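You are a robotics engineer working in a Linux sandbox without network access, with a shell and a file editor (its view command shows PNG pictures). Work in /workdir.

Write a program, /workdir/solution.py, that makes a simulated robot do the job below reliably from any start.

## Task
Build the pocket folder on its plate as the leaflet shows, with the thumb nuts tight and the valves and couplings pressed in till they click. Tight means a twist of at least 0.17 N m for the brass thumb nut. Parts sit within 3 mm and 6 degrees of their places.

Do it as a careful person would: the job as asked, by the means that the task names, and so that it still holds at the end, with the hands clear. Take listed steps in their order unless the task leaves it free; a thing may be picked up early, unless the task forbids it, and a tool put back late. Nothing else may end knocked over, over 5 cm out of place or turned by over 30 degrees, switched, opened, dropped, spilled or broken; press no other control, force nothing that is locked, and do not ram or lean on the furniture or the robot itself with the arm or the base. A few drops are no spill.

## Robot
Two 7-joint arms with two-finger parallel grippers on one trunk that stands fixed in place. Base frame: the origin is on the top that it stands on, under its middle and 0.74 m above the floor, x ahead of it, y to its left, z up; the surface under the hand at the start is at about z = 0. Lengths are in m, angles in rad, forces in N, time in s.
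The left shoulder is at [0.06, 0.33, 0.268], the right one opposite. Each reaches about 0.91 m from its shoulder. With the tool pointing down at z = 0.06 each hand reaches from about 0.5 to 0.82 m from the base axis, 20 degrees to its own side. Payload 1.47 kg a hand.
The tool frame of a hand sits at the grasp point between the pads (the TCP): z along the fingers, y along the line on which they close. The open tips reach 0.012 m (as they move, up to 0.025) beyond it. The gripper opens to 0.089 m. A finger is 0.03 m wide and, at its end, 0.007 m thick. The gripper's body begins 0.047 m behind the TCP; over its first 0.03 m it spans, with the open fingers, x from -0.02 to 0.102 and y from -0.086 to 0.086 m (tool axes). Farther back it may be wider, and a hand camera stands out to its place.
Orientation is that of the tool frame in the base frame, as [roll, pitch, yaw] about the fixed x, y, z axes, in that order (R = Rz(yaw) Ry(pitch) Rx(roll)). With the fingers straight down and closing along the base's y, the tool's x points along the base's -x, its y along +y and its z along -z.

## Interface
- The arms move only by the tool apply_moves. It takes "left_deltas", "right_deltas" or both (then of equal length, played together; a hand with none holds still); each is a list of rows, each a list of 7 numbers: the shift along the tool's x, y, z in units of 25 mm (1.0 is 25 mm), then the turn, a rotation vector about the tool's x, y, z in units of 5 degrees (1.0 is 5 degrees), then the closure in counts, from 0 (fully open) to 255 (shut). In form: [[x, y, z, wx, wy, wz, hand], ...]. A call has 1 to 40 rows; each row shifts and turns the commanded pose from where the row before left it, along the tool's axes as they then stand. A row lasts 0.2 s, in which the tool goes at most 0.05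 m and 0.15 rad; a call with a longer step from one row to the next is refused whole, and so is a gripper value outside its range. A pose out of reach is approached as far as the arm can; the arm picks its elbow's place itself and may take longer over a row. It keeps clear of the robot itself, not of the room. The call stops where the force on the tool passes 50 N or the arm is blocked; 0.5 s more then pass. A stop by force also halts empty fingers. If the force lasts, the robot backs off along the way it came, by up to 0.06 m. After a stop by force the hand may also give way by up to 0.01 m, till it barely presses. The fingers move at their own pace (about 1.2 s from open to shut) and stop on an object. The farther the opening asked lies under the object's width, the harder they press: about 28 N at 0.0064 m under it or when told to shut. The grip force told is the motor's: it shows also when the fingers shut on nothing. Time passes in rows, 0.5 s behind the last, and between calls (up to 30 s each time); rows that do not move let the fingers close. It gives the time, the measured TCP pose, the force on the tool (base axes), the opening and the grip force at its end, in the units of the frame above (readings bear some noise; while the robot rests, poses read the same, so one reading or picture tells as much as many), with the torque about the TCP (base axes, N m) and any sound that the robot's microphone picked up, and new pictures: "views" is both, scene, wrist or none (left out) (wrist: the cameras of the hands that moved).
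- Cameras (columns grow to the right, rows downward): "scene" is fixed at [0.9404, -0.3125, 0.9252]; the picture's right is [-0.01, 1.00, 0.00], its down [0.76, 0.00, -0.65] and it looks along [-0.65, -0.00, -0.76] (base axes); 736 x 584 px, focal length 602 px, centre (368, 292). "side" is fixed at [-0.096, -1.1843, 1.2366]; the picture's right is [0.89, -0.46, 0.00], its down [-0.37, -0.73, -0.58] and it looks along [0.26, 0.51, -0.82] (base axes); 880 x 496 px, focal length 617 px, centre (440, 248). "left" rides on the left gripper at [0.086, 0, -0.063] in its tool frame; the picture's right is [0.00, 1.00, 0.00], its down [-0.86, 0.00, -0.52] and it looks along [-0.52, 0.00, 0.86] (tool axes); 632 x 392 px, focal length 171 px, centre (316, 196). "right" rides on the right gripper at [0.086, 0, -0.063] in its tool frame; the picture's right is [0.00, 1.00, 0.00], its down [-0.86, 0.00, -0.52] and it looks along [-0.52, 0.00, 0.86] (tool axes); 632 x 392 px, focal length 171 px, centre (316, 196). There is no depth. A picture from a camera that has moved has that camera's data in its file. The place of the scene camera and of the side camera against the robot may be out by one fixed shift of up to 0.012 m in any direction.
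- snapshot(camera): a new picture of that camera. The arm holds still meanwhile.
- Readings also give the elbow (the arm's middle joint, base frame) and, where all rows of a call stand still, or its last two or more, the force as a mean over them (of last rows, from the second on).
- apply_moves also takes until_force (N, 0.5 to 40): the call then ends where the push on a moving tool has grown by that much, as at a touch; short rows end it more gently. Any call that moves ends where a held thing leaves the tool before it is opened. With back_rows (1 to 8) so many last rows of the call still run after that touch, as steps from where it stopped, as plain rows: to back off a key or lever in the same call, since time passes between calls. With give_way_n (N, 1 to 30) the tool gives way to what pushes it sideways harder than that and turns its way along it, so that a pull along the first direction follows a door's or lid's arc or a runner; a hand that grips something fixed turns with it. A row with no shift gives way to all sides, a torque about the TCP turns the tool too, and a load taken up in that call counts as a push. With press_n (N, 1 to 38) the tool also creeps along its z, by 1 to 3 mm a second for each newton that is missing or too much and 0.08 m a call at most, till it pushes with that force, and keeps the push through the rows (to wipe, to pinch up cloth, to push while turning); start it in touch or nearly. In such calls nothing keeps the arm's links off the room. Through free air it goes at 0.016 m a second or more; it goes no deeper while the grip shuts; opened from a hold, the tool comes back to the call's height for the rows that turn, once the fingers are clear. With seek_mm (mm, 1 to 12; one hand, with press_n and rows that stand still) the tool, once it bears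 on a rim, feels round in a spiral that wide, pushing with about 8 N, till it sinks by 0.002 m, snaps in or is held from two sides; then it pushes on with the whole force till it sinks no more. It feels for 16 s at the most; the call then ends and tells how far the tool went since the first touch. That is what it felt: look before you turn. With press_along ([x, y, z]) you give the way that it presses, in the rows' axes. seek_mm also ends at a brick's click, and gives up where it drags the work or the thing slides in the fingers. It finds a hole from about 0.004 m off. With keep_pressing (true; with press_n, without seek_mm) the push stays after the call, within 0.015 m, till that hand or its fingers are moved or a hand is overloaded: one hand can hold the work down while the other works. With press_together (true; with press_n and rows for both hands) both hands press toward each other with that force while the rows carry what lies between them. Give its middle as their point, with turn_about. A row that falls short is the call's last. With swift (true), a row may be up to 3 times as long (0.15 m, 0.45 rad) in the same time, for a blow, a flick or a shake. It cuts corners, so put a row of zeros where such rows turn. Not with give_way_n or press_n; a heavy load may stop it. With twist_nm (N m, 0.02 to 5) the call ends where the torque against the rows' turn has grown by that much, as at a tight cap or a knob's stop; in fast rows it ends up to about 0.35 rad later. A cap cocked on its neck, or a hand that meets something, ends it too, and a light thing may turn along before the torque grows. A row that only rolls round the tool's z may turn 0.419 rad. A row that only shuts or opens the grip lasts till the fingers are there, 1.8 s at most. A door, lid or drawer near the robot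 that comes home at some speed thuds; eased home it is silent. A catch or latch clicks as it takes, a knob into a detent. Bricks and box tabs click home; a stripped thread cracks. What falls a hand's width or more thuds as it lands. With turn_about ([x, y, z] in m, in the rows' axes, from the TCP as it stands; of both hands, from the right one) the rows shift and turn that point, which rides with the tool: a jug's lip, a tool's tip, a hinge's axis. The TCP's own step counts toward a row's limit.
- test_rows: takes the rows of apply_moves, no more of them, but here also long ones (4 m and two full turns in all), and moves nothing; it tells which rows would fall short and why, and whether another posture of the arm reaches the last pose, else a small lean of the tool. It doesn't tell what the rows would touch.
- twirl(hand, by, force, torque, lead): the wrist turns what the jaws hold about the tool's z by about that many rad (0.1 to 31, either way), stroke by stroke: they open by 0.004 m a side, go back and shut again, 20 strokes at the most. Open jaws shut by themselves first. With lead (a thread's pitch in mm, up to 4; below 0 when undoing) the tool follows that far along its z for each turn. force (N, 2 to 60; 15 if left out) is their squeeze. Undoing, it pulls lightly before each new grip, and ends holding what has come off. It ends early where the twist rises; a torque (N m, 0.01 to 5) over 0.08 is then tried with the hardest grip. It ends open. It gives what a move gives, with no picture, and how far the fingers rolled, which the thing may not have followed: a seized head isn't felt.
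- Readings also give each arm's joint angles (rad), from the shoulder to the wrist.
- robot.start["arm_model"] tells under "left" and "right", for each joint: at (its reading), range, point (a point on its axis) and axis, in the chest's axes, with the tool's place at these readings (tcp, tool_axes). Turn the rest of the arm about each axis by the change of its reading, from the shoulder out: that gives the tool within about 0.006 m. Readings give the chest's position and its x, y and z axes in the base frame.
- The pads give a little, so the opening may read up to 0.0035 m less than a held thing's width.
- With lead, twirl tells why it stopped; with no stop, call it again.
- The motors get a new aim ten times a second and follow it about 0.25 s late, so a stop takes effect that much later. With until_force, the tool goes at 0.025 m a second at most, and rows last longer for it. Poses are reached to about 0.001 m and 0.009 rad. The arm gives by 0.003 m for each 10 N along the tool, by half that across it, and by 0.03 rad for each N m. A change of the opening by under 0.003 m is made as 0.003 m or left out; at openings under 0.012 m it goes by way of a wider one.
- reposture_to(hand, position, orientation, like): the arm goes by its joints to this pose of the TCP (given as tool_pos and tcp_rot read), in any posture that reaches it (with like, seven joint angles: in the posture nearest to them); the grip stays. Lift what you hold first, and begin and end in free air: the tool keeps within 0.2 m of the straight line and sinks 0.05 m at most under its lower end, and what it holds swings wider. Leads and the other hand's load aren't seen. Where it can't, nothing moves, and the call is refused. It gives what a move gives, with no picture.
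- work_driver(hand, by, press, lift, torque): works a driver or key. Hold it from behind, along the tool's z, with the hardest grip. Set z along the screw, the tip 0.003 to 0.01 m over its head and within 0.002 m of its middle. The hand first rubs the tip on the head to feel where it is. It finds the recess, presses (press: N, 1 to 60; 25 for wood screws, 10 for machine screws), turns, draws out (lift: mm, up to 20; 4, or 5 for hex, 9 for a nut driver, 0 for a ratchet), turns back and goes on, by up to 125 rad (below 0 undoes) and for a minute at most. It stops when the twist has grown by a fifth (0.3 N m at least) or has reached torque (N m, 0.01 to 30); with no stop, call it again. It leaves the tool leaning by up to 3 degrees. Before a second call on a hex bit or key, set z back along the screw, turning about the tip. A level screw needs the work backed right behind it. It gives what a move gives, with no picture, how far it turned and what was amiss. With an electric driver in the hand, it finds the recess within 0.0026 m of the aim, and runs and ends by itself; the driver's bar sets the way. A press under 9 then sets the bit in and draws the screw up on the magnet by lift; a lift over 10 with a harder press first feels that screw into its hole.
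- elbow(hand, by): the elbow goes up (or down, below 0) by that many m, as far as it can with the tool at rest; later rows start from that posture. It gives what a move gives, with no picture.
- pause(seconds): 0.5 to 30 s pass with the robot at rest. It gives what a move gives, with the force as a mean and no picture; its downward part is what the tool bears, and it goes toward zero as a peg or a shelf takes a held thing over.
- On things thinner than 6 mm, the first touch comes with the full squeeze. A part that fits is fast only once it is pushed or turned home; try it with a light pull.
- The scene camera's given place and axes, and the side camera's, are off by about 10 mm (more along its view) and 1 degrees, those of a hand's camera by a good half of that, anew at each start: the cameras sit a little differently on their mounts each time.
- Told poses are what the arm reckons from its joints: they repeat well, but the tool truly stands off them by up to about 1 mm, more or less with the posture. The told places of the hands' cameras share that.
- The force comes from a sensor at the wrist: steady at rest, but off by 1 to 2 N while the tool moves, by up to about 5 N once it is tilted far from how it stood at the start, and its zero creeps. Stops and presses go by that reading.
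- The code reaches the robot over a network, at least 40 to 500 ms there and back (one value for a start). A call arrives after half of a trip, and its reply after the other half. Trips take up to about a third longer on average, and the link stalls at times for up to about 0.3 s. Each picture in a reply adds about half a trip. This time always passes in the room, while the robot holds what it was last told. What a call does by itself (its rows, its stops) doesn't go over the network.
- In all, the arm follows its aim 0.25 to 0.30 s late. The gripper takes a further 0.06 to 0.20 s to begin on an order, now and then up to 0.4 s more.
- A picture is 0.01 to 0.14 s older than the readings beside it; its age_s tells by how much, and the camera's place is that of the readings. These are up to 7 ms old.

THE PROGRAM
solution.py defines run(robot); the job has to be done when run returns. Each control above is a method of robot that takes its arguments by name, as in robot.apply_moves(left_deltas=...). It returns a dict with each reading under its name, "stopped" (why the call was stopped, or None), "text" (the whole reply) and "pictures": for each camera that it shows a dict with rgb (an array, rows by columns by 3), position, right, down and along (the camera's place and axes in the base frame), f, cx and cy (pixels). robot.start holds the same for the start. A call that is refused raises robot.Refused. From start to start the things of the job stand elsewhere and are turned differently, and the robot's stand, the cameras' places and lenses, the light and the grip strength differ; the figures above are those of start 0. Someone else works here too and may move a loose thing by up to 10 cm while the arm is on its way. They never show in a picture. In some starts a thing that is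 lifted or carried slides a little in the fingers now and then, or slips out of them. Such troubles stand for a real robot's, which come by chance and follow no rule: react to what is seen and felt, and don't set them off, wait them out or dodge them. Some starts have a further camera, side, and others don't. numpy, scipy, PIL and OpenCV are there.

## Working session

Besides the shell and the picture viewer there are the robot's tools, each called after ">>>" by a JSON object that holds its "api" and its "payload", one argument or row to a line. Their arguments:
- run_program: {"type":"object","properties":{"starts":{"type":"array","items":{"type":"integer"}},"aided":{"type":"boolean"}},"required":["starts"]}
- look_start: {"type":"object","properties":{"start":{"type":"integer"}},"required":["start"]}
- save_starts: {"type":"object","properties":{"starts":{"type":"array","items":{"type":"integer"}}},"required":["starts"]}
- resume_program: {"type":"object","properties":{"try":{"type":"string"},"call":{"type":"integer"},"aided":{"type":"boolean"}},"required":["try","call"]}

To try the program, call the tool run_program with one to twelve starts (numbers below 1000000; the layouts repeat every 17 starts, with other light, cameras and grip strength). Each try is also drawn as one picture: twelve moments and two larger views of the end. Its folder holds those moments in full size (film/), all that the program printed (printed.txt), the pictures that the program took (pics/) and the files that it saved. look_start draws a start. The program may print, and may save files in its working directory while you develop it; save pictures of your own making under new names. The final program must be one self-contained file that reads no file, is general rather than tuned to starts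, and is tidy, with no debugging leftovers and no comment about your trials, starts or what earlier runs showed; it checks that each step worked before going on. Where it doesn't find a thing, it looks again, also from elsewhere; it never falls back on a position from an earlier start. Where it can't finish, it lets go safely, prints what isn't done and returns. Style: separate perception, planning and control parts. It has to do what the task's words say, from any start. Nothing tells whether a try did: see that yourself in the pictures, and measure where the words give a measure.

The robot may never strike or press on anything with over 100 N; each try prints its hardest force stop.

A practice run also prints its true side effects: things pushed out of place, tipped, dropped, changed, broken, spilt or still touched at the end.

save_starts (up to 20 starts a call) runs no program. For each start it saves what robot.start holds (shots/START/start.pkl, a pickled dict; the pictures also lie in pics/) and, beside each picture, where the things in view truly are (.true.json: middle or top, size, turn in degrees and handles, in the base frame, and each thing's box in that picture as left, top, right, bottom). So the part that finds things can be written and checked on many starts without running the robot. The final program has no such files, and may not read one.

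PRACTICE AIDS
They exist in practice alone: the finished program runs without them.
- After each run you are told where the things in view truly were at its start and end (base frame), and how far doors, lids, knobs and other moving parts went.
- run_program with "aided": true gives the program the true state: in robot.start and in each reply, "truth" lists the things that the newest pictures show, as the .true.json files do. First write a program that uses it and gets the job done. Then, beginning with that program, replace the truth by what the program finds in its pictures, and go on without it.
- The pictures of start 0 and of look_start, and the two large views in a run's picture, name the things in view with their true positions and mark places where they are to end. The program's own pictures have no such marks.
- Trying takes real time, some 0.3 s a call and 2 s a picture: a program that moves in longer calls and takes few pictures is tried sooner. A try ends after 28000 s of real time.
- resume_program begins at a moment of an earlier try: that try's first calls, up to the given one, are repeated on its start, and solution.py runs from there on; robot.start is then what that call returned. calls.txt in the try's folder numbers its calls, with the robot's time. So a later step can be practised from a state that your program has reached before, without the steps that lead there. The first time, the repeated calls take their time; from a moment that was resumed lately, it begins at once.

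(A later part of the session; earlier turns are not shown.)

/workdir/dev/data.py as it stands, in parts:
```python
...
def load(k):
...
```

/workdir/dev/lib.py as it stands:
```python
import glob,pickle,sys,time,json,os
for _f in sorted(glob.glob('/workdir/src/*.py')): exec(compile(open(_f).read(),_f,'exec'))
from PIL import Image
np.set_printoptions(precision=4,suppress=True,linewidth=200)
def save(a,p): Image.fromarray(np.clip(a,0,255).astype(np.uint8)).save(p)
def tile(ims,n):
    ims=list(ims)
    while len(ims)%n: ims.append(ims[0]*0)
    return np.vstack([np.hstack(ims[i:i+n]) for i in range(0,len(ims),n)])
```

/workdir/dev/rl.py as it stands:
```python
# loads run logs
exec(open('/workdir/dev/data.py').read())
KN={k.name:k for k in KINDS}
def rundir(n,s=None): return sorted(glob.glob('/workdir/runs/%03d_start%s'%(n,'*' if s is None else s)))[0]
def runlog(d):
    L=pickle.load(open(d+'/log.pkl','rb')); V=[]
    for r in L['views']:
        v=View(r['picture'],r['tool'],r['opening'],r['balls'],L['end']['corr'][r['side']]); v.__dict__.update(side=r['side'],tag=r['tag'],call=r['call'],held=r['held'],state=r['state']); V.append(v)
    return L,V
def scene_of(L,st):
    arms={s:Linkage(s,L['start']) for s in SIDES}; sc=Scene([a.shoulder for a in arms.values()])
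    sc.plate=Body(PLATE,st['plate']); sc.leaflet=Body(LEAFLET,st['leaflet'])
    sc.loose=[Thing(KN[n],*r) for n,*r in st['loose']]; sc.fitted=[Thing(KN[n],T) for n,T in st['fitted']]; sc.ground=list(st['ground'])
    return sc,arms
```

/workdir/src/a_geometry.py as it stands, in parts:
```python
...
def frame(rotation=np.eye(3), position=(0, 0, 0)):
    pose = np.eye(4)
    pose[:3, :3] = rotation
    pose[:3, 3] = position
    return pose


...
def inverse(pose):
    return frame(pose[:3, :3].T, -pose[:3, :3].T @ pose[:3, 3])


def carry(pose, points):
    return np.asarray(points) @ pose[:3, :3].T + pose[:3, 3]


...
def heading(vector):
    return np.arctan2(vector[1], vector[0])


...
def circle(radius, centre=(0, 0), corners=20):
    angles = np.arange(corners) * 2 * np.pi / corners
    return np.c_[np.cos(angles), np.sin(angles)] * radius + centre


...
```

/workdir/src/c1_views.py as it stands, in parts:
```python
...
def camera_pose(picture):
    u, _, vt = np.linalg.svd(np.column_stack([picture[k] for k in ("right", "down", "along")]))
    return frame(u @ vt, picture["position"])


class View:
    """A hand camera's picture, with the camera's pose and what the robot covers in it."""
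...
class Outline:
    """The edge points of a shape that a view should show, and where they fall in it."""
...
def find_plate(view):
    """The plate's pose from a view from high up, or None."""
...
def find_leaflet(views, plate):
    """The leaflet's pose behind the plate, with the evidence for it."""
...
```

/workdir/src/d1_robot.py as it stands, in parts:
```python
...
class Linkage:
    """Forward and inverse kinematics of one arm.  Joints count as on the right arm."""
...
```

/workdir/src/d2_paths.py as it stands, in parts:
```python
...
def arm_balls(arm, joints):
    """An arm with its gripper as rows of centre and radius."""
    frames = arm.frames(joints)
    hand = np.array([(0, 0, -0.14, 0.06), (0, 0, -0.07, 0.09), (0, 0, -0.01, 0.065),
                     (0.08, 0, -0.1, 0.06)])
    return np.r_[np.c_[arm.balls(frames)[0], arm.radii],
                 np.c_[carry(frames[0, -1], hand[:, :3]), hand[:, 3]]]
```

View /workdir/runs/018_start36/film.png

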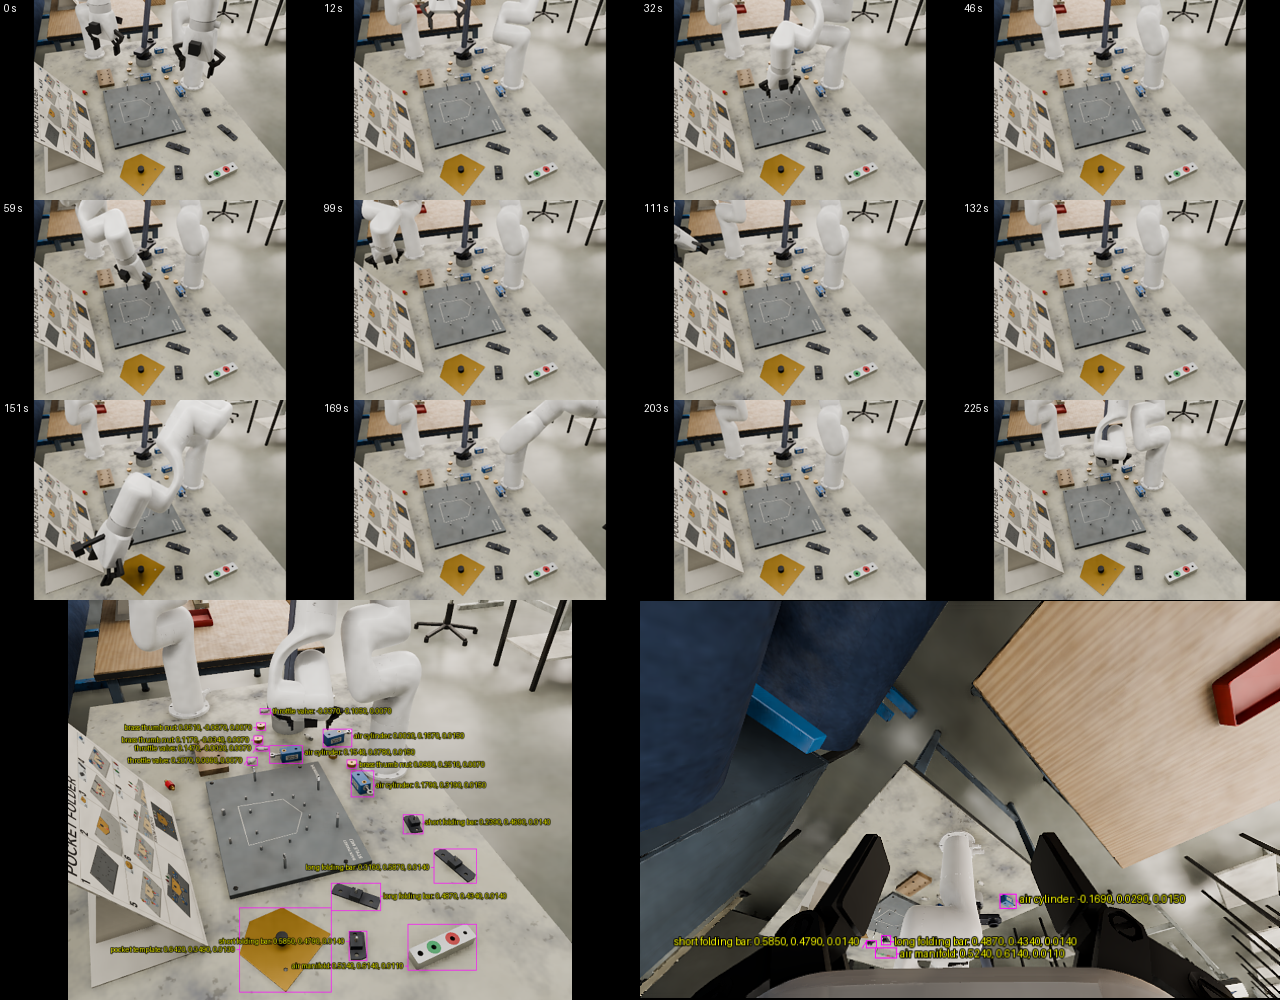

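```bash
cd /workdir; ls runs/018_start36/pics runs/018_start36/film | head -60; ls shots | head -30; ls shots/2/pics; cat dev/data.py
```

```text
runs/018_start36/film:
00_0s.png
01_12s.png
02_32s.png
03_46s.png
04_59s.png
05_99s.png
06_111s.png
07_132s.png
08_151s.png
09_169s.png
10_203s.png
11_225s.png

runs/018_start36/pics:
000_left.json
000_left.png
000_right.json
000_right.png
000_scene.json
000_scene.png
000_side.json
000_side.png
009_left.json
009_left.png
013_left.json
013_left.png
016_left.json
016_left.png
020_left.json
020_left.png
023_left.json
023_left.png
027_left.json
027_left.png
039_right.json
039_right.png
043_right.json
043_right.png
047_right.json
047_right.png
051_right.json
051_right.png
055_right.json
055_right.png
065_right.json
065_right.png
071_right.json
071_right.png
077_left.json
077_left.png
081_left.json
081_left.png
086_left.json
086_left.png
093_left.json
093_left.png
098_left.json
098_left.png
105_right.json
0
1
10
11
12
13
14
15
16
2
3
4
5
6
7
8
9
000_left.json
000_left.png
000_left.true.json
000_right.json
000_right.png
000_right.true.json
000_scene.json
000_scene.png
000_scene.true.json
000_side.json
000_side.png
000_side.true.json
exec(open('/workdir/dev/lib.py').read())
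def load(k):
    L=pickle.load(open(f'/workdir/data/{k}.pkl','rb')); arms={s:Linkage(s,L['start']) for s in ('left','right')}
    views=[]
    for s in L['shots']:
        c=s['cam']
        if c=='scene': continue
        rd=s['rd']; tool=frame(Rotation.from_euler('xyz',rd[c+'_tcp_rot']).as_matrix(),rd[c+'_tool_pos'])
        balls=[MAST_BALLS]
        for side,a in arms.items():
            b=arm_balls(a,np.array(rd[side+'_joint angles'])*a.signs)
            balls.append(b if side!=c else b[:len(BALL_LINK)][BALL_LINK<5])
        v=View(s['pic'],tool,rd[c+'_grip_width'],np.vstack(balls),np.eye(4)); v.side=c; v.tag=s['tag']; views.append(v)
    return L,views
def draw(v,items,scale=1,col=(255,0,255)):
    im=cv2.resize(v.colours.astype(np.uint8),None,fx=scale,fy=scale,interpolation=cv2.INTER_CUBIC)
    for shape,T in items:
        for x,y in Outline(v,shape,T).pixels*scale-.5: cv2.circle(im,(int(x*16),int(y*16)),12,col,-1,cv2.LINE_AA,4)
    return im
def zoom(v,items,C,size,n=400,col=(255,0,255)):
    C=np.array(C); a=unit(C-v.eye); up=Z if abs(a[2])<0.97 else v.pose[:3,1]; r=unit(np.cross(a,up)); d=np.cross(a,r)
    g=(np.arange(n)+.5)/n*size-size/2; im=np.clip(v.sample(v.project(C+g[None,:,None]*r+g[:,None,None]*d)[0],method=cv2.INTER_CUBIC),0,255).astype(np.uint8).copy()
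    D=length(C-v.eye)
    for shape,T in items:
        P=carry(T,Outline(v,shape,T).local)-v.eye
        for x,y in np.c_[P@r,P@d]/(P@a)[:,None]*D/size*n+n/2-.5:
            if 0<=x<n and 0<=y<n: cv2.circle(im,(int(x*16),int(y*16)),12,col,-1,cv2.LINE_AA,4)
    return im
def loadcal(k):
    L,views=load(k); CAL=pickle.load(open('/workdir/data/cal.pkl','rb'))
    near='right' if CAL[k,'left'][1][1,3]<0 else 'left'
    for v in views: v.correct(CAL[k,v.side][0])
    return L,views,CAL[k,near][1],near
```

View /workdir/runs/018_start36/pics/000_side.png

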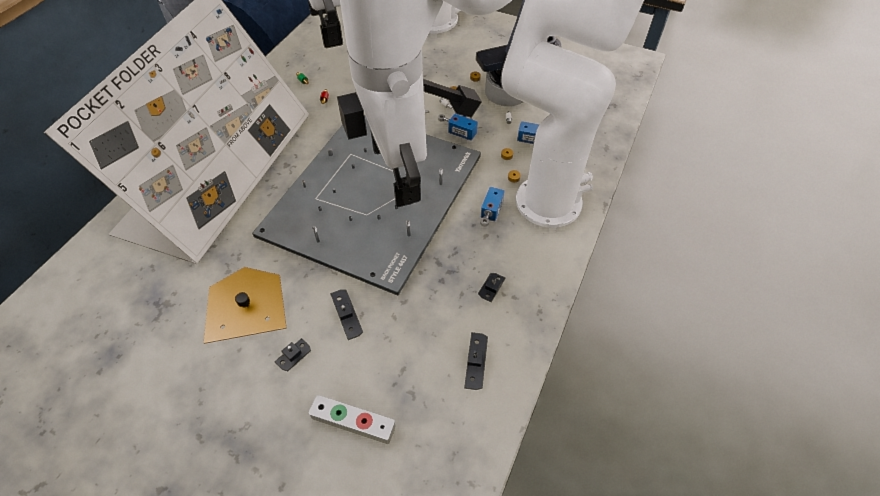

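View /workdir/runs/018_start36/pics/000_right.png

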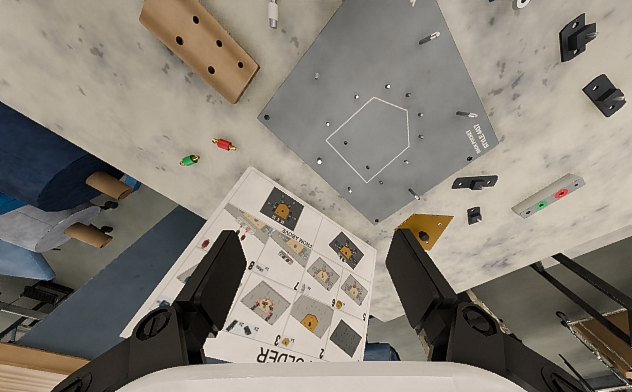

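```bash
cd /workdir; cat runs/018_start36/pics/000_side.json; echo; cat runs/018_start36/pics/000_right.json; echo; for k in $(seq 0 16); do echo -n "$k: "; ls shots/$k/pics | grep png | tr '\n' ' '; echo; done
```

```text
{"position": [0.4917, 0.9228, 0.8271], "right": [-0.944, 0.3301, 0.0], "down": [0.2659, 0.7605, -0.5924], "along": [-0.1955, -0.5592, -0.8056], "f": 558.0, "cx": 440.0, "cy": 248.0, "age_s": 0.084}
{"position": [0.2995, 0.0647, 0.3568], "right": [-0.0009, 1.0, 0.0009], "down": [0.8552, 0.0003, 0.5183], "along": [0.5183, 0.0012, -0.8552], "f": 171.2, "cx": 316.0, "cy": 196.0, "age_s": 0.026}
0: 000_left.png 000_right.png 000_scene.png 000_side.png 
1: 000_left.png 000_right.png 000_scene.png 000_side.png 
2: 000_left.png 000_right.png 000_scene.png 000_side.png 
3: 000_left.png 000_right.png 000_scene.png 000_side.png 
4: 000_left.png 000_right.png 000_scene.png 000_side.png 
5: 000_left.png 000_right.png 000_scene.png 000_side.png 
6: 000_left.png 000_right.png 000_scene.png 000_side.png 
7: 000_left.png 000_right.png 000_scene.png 000_side.png 
8: 000_left.png 000_right.png 000_scene.png 000_side.png 
9: 000_left.png 000_right.png 000_scene.png 000_side.png 
10: 000_left.png 000_right.png 000_scene.png 000_side.png 
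11: 000_left.png 000_right.png 000_scene.png 000_side.png 
12: 000_left.png 000_right.png 000_scene.png 000_side.png 
13: 000_left.png 000_right.png 000_scene.png 000_side.png 
14: 000_left.png 000_right.png 000_scene.png 000_side.png 
15: 000_left.png 000_right.png 000_scene.png 000_side.png 
16: 000_left.png 000_right.png 000_scene.png 000_side.png 
```

```bash
cd /workdir; cat > dev/m1.py <<'E'
exec(open('/workdir/dev/lib.py').read())
# top-down mosaics from the start pictures at z=0
outs=[]
for k in range(17):
    S=pickle.load(open(f'shots/{k}/start.pkl','rb'))
    xs=np.arange(1.4,-0.9,-0.006); ys=np.arange(1.4,-1.4,-0.006)
    P=np.stack(np.meshgrid(xs,ys,[0.0],indexing='ij'),-1)[:,:,0]
    out=np.zeros(P.shape); 
    for c in ('left','right','side','scene'):
        p=S['pictures'][c]; T=camera_pose(p); l=carry(inverse(T),P); px=np.array([p['cx'],p['cy']])+p['f']*l[...,:2]/np.maximum(l[...,2:],1e-3)
        h,w=p['rgb'].shape[:2]; ok=(l[...,2]>0.05)&(px[...,0]>0)&(px[...,0]<w-1)&(px[...,1]>0)&(px[...,1]<(h-1 if c in('side','scene') else h-60))
        im=cv2.remap(p['rgb'],np.clip(px,-9,9999).astype(np.float32),None,cv2.INTER_LINEAR); out[ok]=im[ok]
    out=out.astype(np.uint8).copy()
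    for x,y in ((0,0),(0.06,0.33),(0.06,-0.33),(0.05,0.7),(0.05,-0.7)): cv2.circle(out,(int((1.4-y)/0.006),int((1.4-x)/0.006)),4,(255,0,255),-1)
    cv2.putText(out,str(k),(5,25),0,0.9,(255,255,0),2); outs.append(out)
save(tile(outs[:9],3),'pics/tab_a.png'); save(tile(outs[9:],3),'pics/tab_b.png')
E
OMP_NUM_THREADS=1 python dev/m1.py
```

```text
(no output)
```

View /workdir/pics/tab_a.png

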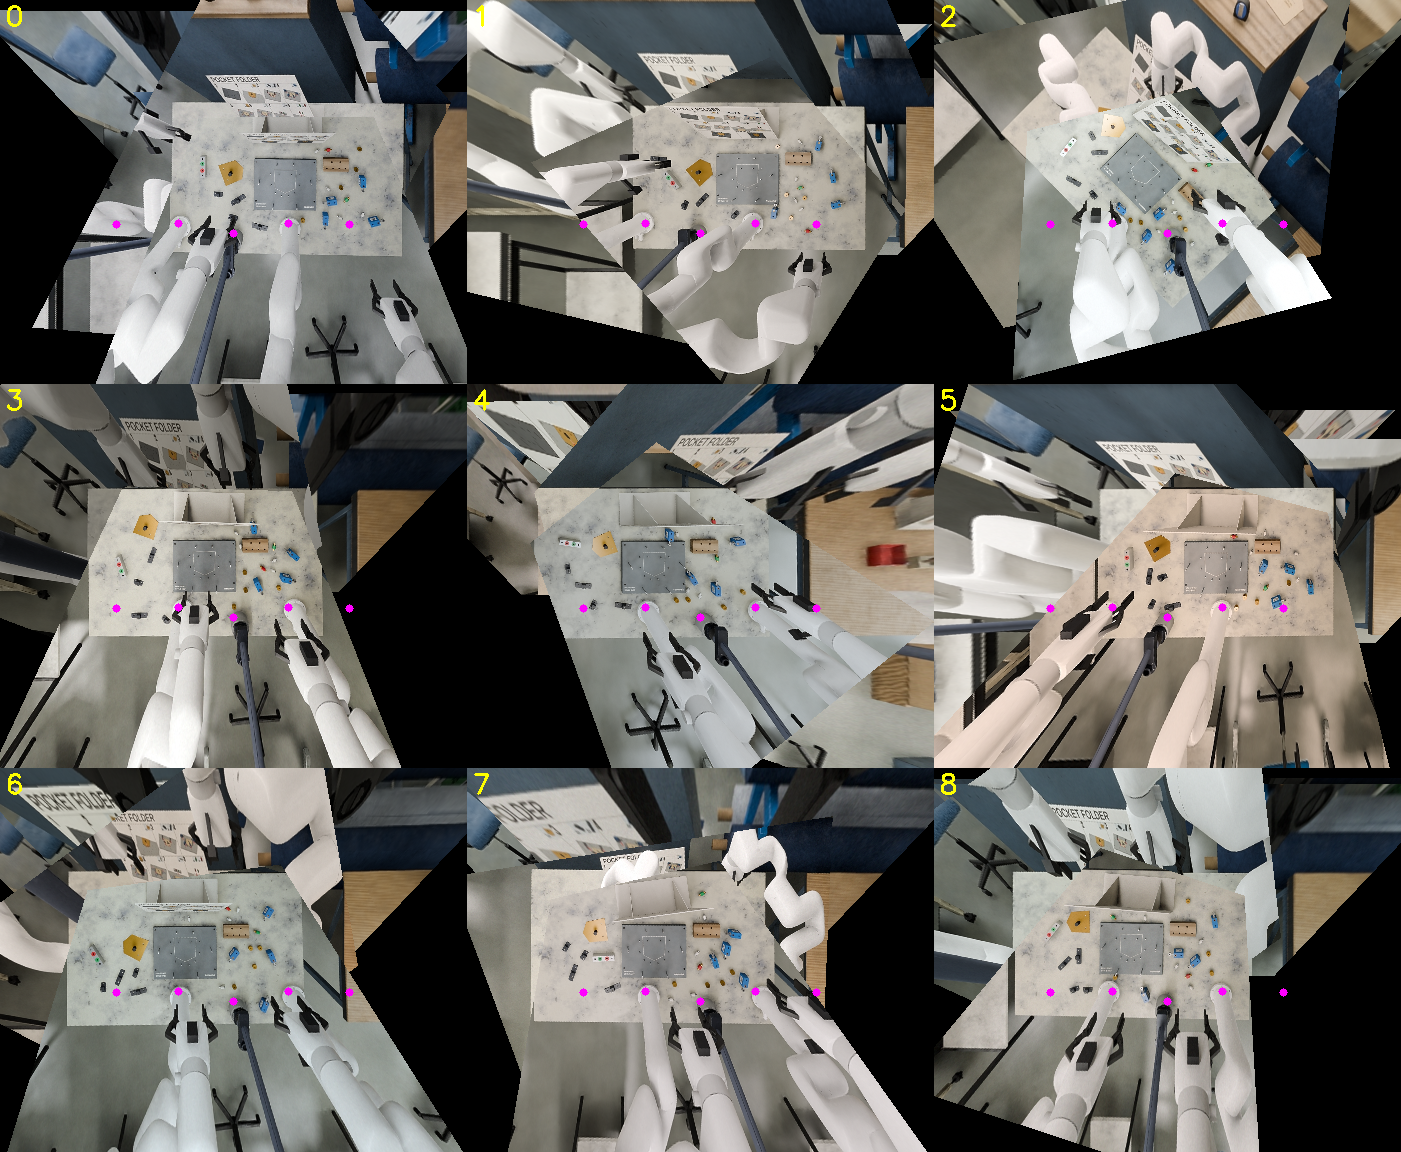

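View /workdir/pics/tab_b.png

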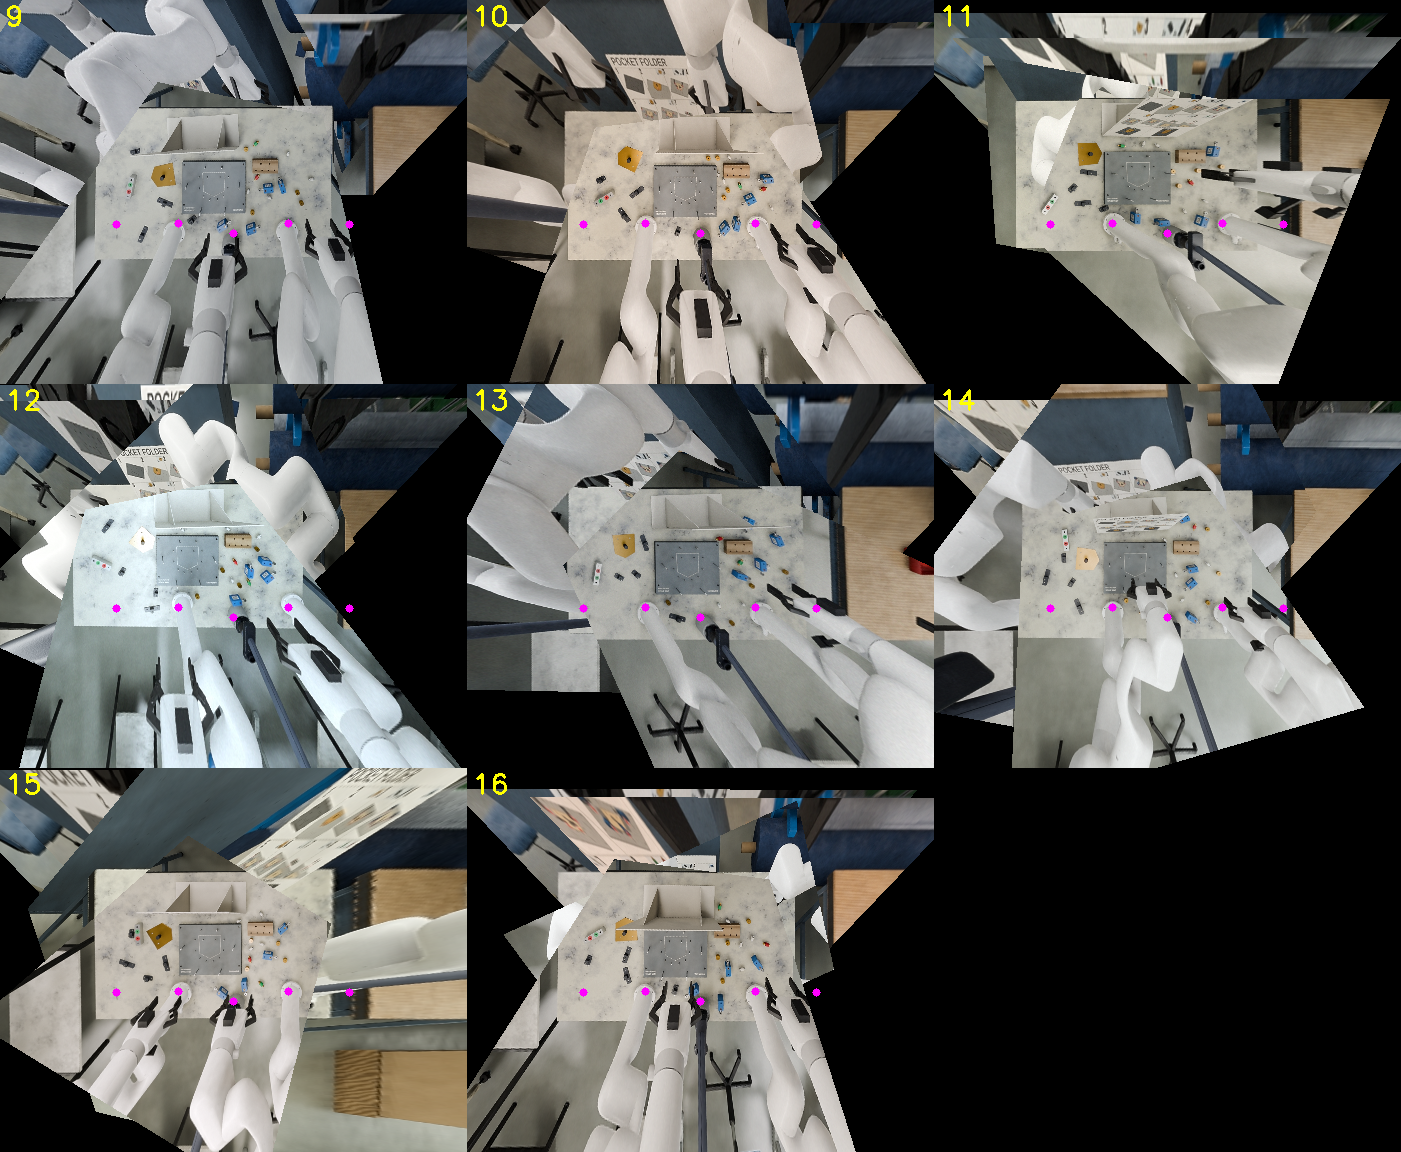

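```bash
cd /workdir; cat > dev/m2.py <<'E'
exec(open('/workdir/dev/rl.py').read())
L=pickle.load(open('runs/018_start36/log.pkl','rb')); P=L['end']['plate']; print(P)
for p in [(266.4,-700.9,377.9),(331.9,-656.6,358.4),(341.9,-638.8,346.8),(324.4,-592.9,247.9),(345.8,-281.6,182),(473,-484,384),(420.8,-543.4,336),(709.5,-341.9,264.9),(609.9,-153.4,354),(50,-700,380),(60,-330,0)]:
    print(p,carry(inverse(P),np.array(p)/1000))
for k in range(17):
    S=pickle.load(open(f'shots/{k}/start.pkl','rb')); arms={s:Linkage(s,S) for s in SIDES}
    balls=np.vstack([MAST_BALLS]+[arm_balls(a,np.array(S[s+'_joint angles'])*a.signs) for s,a in arms.items()])
    tool=frame(Rotation.from_euler('xyz',S['left_tcp_rot']).as_matrix(),S['left_tool_pos'])
    out=[]
    for c in ('scene','side'):
        v=View(S['pictures'][c],tool,0.088,balls,np.eye(4)); e,T=find_plate(v); out.append('%s %.2f (%.3f %.3f %.0f) share %.2f'%(c,e,T[0,3],T[1,3],heading(T[:3,0])/DEG,Outline(v,PLATE,T).share))
        e,T2=find_leaflet([v],T); out.append('leaf %.2f %s'%(e,(inverse(T)@T2)[:2,3]))
    print(k,*out,S['left_tool_pos'],S['right_tool_pos'])
E
OMP_NUM_THREADS=1 python dev/m2.py; grep -h -i -A3 "twirl" runs/0{08,09,10,11,12}*/printed.txt | cut -c1-420 | head -40; grep -n ORDER_ dev/p1.py | head -2
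```

```text
[[ 0.7116  0.7026  0.0001  0.371 ]
 [-0.7026  0.7116  0.      0.1946]
 [-0.     -0.0001  1.     -0.    ]
 [ 0.      0.      0.      1.    ]]
(266.4, -700.9, 377.9) [ 0.5547 -0.7107  0.3779]
(331.9, -656.6, 358.4) [ 0.5702 -0.6332  0.3584]
(341.9, -638.8, 346.8) [ 0.5648 -0.6135  0.3468]
(324.4, -592.9, 247.9) [ 0.5201 -0.5931  0.2479]
(345.8, -281.6, 182) [ 0.3166 -0.3566  0.182 ]
(473, -484, 384) [ 0.5493 -0.4112  0.384 ]
(420.8, -543.4, 336) [ 0.5539 -0.4902  0.336 ]
(709.5, -341.9, 264.9) [ 0.6178 -0.144   0.2649]
(609.9, -153.4, 354) [ 0.4145 -0.0798  0.354 ]
(50, -700, 380) [ 0.4001 -0.8621  0.38  ]
(60, -330, 0) [ 0.1473 -0.5918 -0.    ]
0 scene 0.85 (0.307 -0.307 -0) share 1.00 leaf 0.83 [ 0.1488 -0.172 ] side 0.77 (0.333 -0.320 -1) share 0.80 leaf 0.83 [ 0.2362 -0.0134] [0.3885, -0.0499, 0.3227] [0.0681, -0.7302, 0.2601]
1 scene 0.90 (0.334 -0.289 -0) share 1.00 leaf 0.87 [0.2321 0.0298] side 0.16 (-0.266 0.159 179) share 1.00 leaf -0.01 [ 0.1542 -0.1932] [0.4621, -0.0305, 0.265] [0.0686, -0.7303, 0.2921]
2 scene 0.37 (0.385 0.160 -44) share 1.00 leaf 0.90 [0.2047 0.063 ] side 0.25 (0.383 -0.746 -133) share 0.98 leaf 0.10 [ 0.2639 -0.1789] [0.401, 0.4173, 0.3176] [0.4631, 0.0055, 0.3335]
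3 scene 0.39 (0.347 0.177 1) share 0.92 leaf 0.90 [ 0.2238 -0.1019] side 0.88 (0.308 0.168 0) share 0.93 leaf 0.90 [ 0.2381 -0.0205] [0.4078, 0.2185, 0.2638] [0.37, -0.1285, 0.3308]
4 scene 0.23 (0.314 0.285 -178) share 1.00 leaf 0.12 [0.2207 0.0193] side 0.72 (0.320 0.303 0) share 1.00 leaf 0.89 [ 0.2341 -0.0122] [0.3614, 0.5293, 0.3683] [0.4624, 0.007, 0.2829]
5 scene 0.45 (0.333 -0.295 -0) share 1.00 leaf 0.75 [ 0.2177 -0.0216] side 0.32 (-0.259 -0.045 0) share 1.00 leaf -0.17 [0.3288 0.0913] [0.4624, -0.0235, 0.2612] [0.0689, -0.7302, 0.3444]
6 scene 0.48 (0.329 0.295 1) share 1.00 leaf 0.50 [ 0.1475 -0.19  ] side 0.87 (0.324 0.290 -0) share 0.69 leaf 0.88 [0.2315 0.0147] [0.3564, 0.2953, 0.3548] [0.3875, -0.0591, 0.3582]
7 scene 0.43 (0.358 0.291 0) share 1.00 leaf 0.91 [ 0.1717 -0.0148] side 0.82 (0.324 0.309 -0) share 0.82 leaf 0.77 [ 0.2104 -0.0082] [0.3878, 0.2527, 0.3497] [0.4933, -0.0887, 0.3504]
8 scene 0.30 (0.340 0.214 0) share 1.00 leaf 0.70 [ 0.1584 -0.1967] side 0.75 (0.324 0.215 -0) share 1.00 leaf 0.87 [ 0.2135 -0.0372] [0.3615, 0.1507, 0.3344] [0.3646, -0.1426, 0.3226]
9 scene 0.48 (0.313 0.116 -1) share 0.94 leaf 0.87 [0.2079 0.0541] side 0.24 (-0.257 0.499 -180) share 1.00 leaf 0.01 [ 0.2375 -0.0436] [0.4628, -0.0104, 0.3591] [0.4369, -0.3788, 0.2968]
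10 scene 0.69 (0.280 0.098 -0) share 1.00 leaf 0.93 [ 0.2247 -0.0577] side 0.89 (0.270 0.103 -0) share 1.00 leaf 0.89 [ 0.2326 -0.0586] [0.3711, 0.1248, 0.3621] [0.3986, -0.2345, 0.2902]
11 scene 0.17 (0.309 0.248 -90) share 1.00 leaf 0.09 [ 0.2318 -0.1947] side 0.85 (0.338 0.208 0) share 0.91 leaf 0.93 [ 0.2321 -0.0142] [0.4117, 0.2116, 0.3076] [0.3864, -0.059, 0.2634]
12 scene 0.68 (0.353 0.281 -0) share 1.00 leaf 0.90 [ 0.2255 -0.0119] side 0.85 (0.336 0.284 0) share 0.86 leaf 0.82 [ 0.2287 -0.0116] [0.3344, 0.4467, 0.3654] [0.388, 0.0503, 0.3105]
13 scene 0.47 (0.322 0.090 1) share 1.00 leaf 0.40 [0.1544 0.0673] side 0.35 (-0.243 0.358 180) share 1.00 leaf -0.01 [ 0.2162 -0.0745] [0.4978, -0.0083, 0.3145] [0.422, -0.487, 0.3609]
14 scene 0.52 (0.328 0.203 -0) share 0.72 leaf 0.91 [0.1911 0.0115] side 0.86 (0.310 0.186 0) share 0.95 leaf 0.90 [0.2035 0.0096] [0.4127, 0.2099, 0.2917] [0.3564, -0.1623, 0.3215]
15 scene 0.91 (0.321 0.138 0) share 1.00 leaf 0.69 [ 0.1546 -0.2019] side 0.41 (0.399 0.070 -89) share 0.97 leaf 0.07 [0.2193 0.1832] [0.3551, 0.1664, 0.339] [0.3682, -0.1345, 0.3482]
16 scene 0.19 (0.639 0.133 179) share 0.97 leaf 0.28 [0.1604 0.2016] side 0.89 (0.321 0.133 0) share 0.96 leaf 0.90 [ 0.1817 -0.0153] [0.4529, 0.0954, 0.2753] [0.4475, -0.3043, 0.2582]
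 140.7 right twirl [353.9  49.9  76.9] F [0.2, 0.3, 0.0] T [-0.05, 0.03, 0.0] w 0.0351 0.1  None ['fingers rolled: 12.008', 'strokes: 5']
{'stopped': None, 'clock': 140.7, 'fingers rolled': 12.008, 'strokes': 5}
[-1.049, -0.763, 1.848, 2.128, 0.922, 0.995, 1.279]
 193.6 right twirl [353.8  49.7  75.4] F [0.2, 0.3, -0.2] T [-0.06, 0.02, 0.0] w 0.0351 0.0  None ['fingers rolled: 12.008', 'strokes: 5']
{'stopped': None, 'clock': 193.6, 'fingers rolled': 12.008, 'strokes': 5}
[-1.066, -0.702, 1.892, 2.147, 0.873, 0.932, 0.752]
 248.5 right twirl [352.6  49.7  74.5] F [0.3, 0.3, 0.0] T [-0.05, 0.04, 0.0] w 0.0351 0.1  None ['fingers rolled: 12.008', 'strokes: 6']
{'stopped': None, 'clock': 248.5, 'fingers rolled': 12.008, 'strokes': 6}
[-1.103, -0.623, 1.955, 2.162, 0.794, 0.867, 0.236]
 263.9 right twirl [354.1  49.8  74.2] F [0.3, 0.5, 0.3] T [-0.07, 0.04, 0.0] w 0.0351 0.0  the twist at the wrist rose to the torque asked for ['fingers rolled: 1.466', 'strokes: 3']
{'stopped': 'the twist at the wrist rose to the torque asked for', 'clock': 263.9, 'fingers rolled': 1.466, 'strokes': 3}
[-0.998, -0.915, 1.758, 2.126, 1.077, 1.094, 1.894]
--
 337.1 right twirl0.25 [354.5  50.   72. ] F [0.2, 0.1, 0.5] T [-0.03, 0.03, 0.0] w 0.0365 0.1  the twist at the wrist rose to the torque asked for ['fingers rolled: 0.035', 'strokes: 2']
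 349.0 right twirl0.35 [354.5  50.6  71.8] F [-0.1, 0.2, 0.6] T [-0.03, -0.02, 0.0] w 0.0357 0.1  the twist at the wrist rose to the torque asked for ['fingers rolled: 0.017', 'strokes: 2']
 365.1 right twirl0.45 [354.2  49.5  71.3] F [-0.7, -2.9, 0.5] T [-0.03, 0.03, 0.02] w 0.0357 0.0  None ['fingers rolled: 1.501', 'strokes: 3']
 373.4 right twirl0.60 [354.1  50.2  71.1] F [-0.1, 0.4, 0.5] T [-0.06, -0.03, 0.0] w 0.036 0.0  None ['fingers rolled: 1.501', 'strokes: 2']
 381.9 right twirl0.80 [353.5  47.7  69.6] F [-0.5, -2.8, -0.4] T [-0.12, 0.01, 0.01] w 0.0371 0.0  None ['fingers rolled: 1.501', 'strokes: 2']
8:ORDER_=[(TEMPLATE,None,TEMPLATE_SEAT)]+[(k,None,s) for k,s in zip((LONG_BAR,SHORT_BAR,SHORT_BAR,LONG_BAR),BAR_SEATS)]+[(CYLINDER,None,s) for s in CYLINDER_SEATS]+[(NUT,5+i,NUT_SEAT) for i in range(4)]+[(VALVE,5+i,VALVE_SEAT) for i in range(4)]+[(MANIFOLD,None,MANIFOLD_SEAT),(RED_COUPLING,17,RED_SEAT),(GREEN_COUPLING,17,GREEN_SEAT)]
14:    for kind,base,seat in ORDER_:
```

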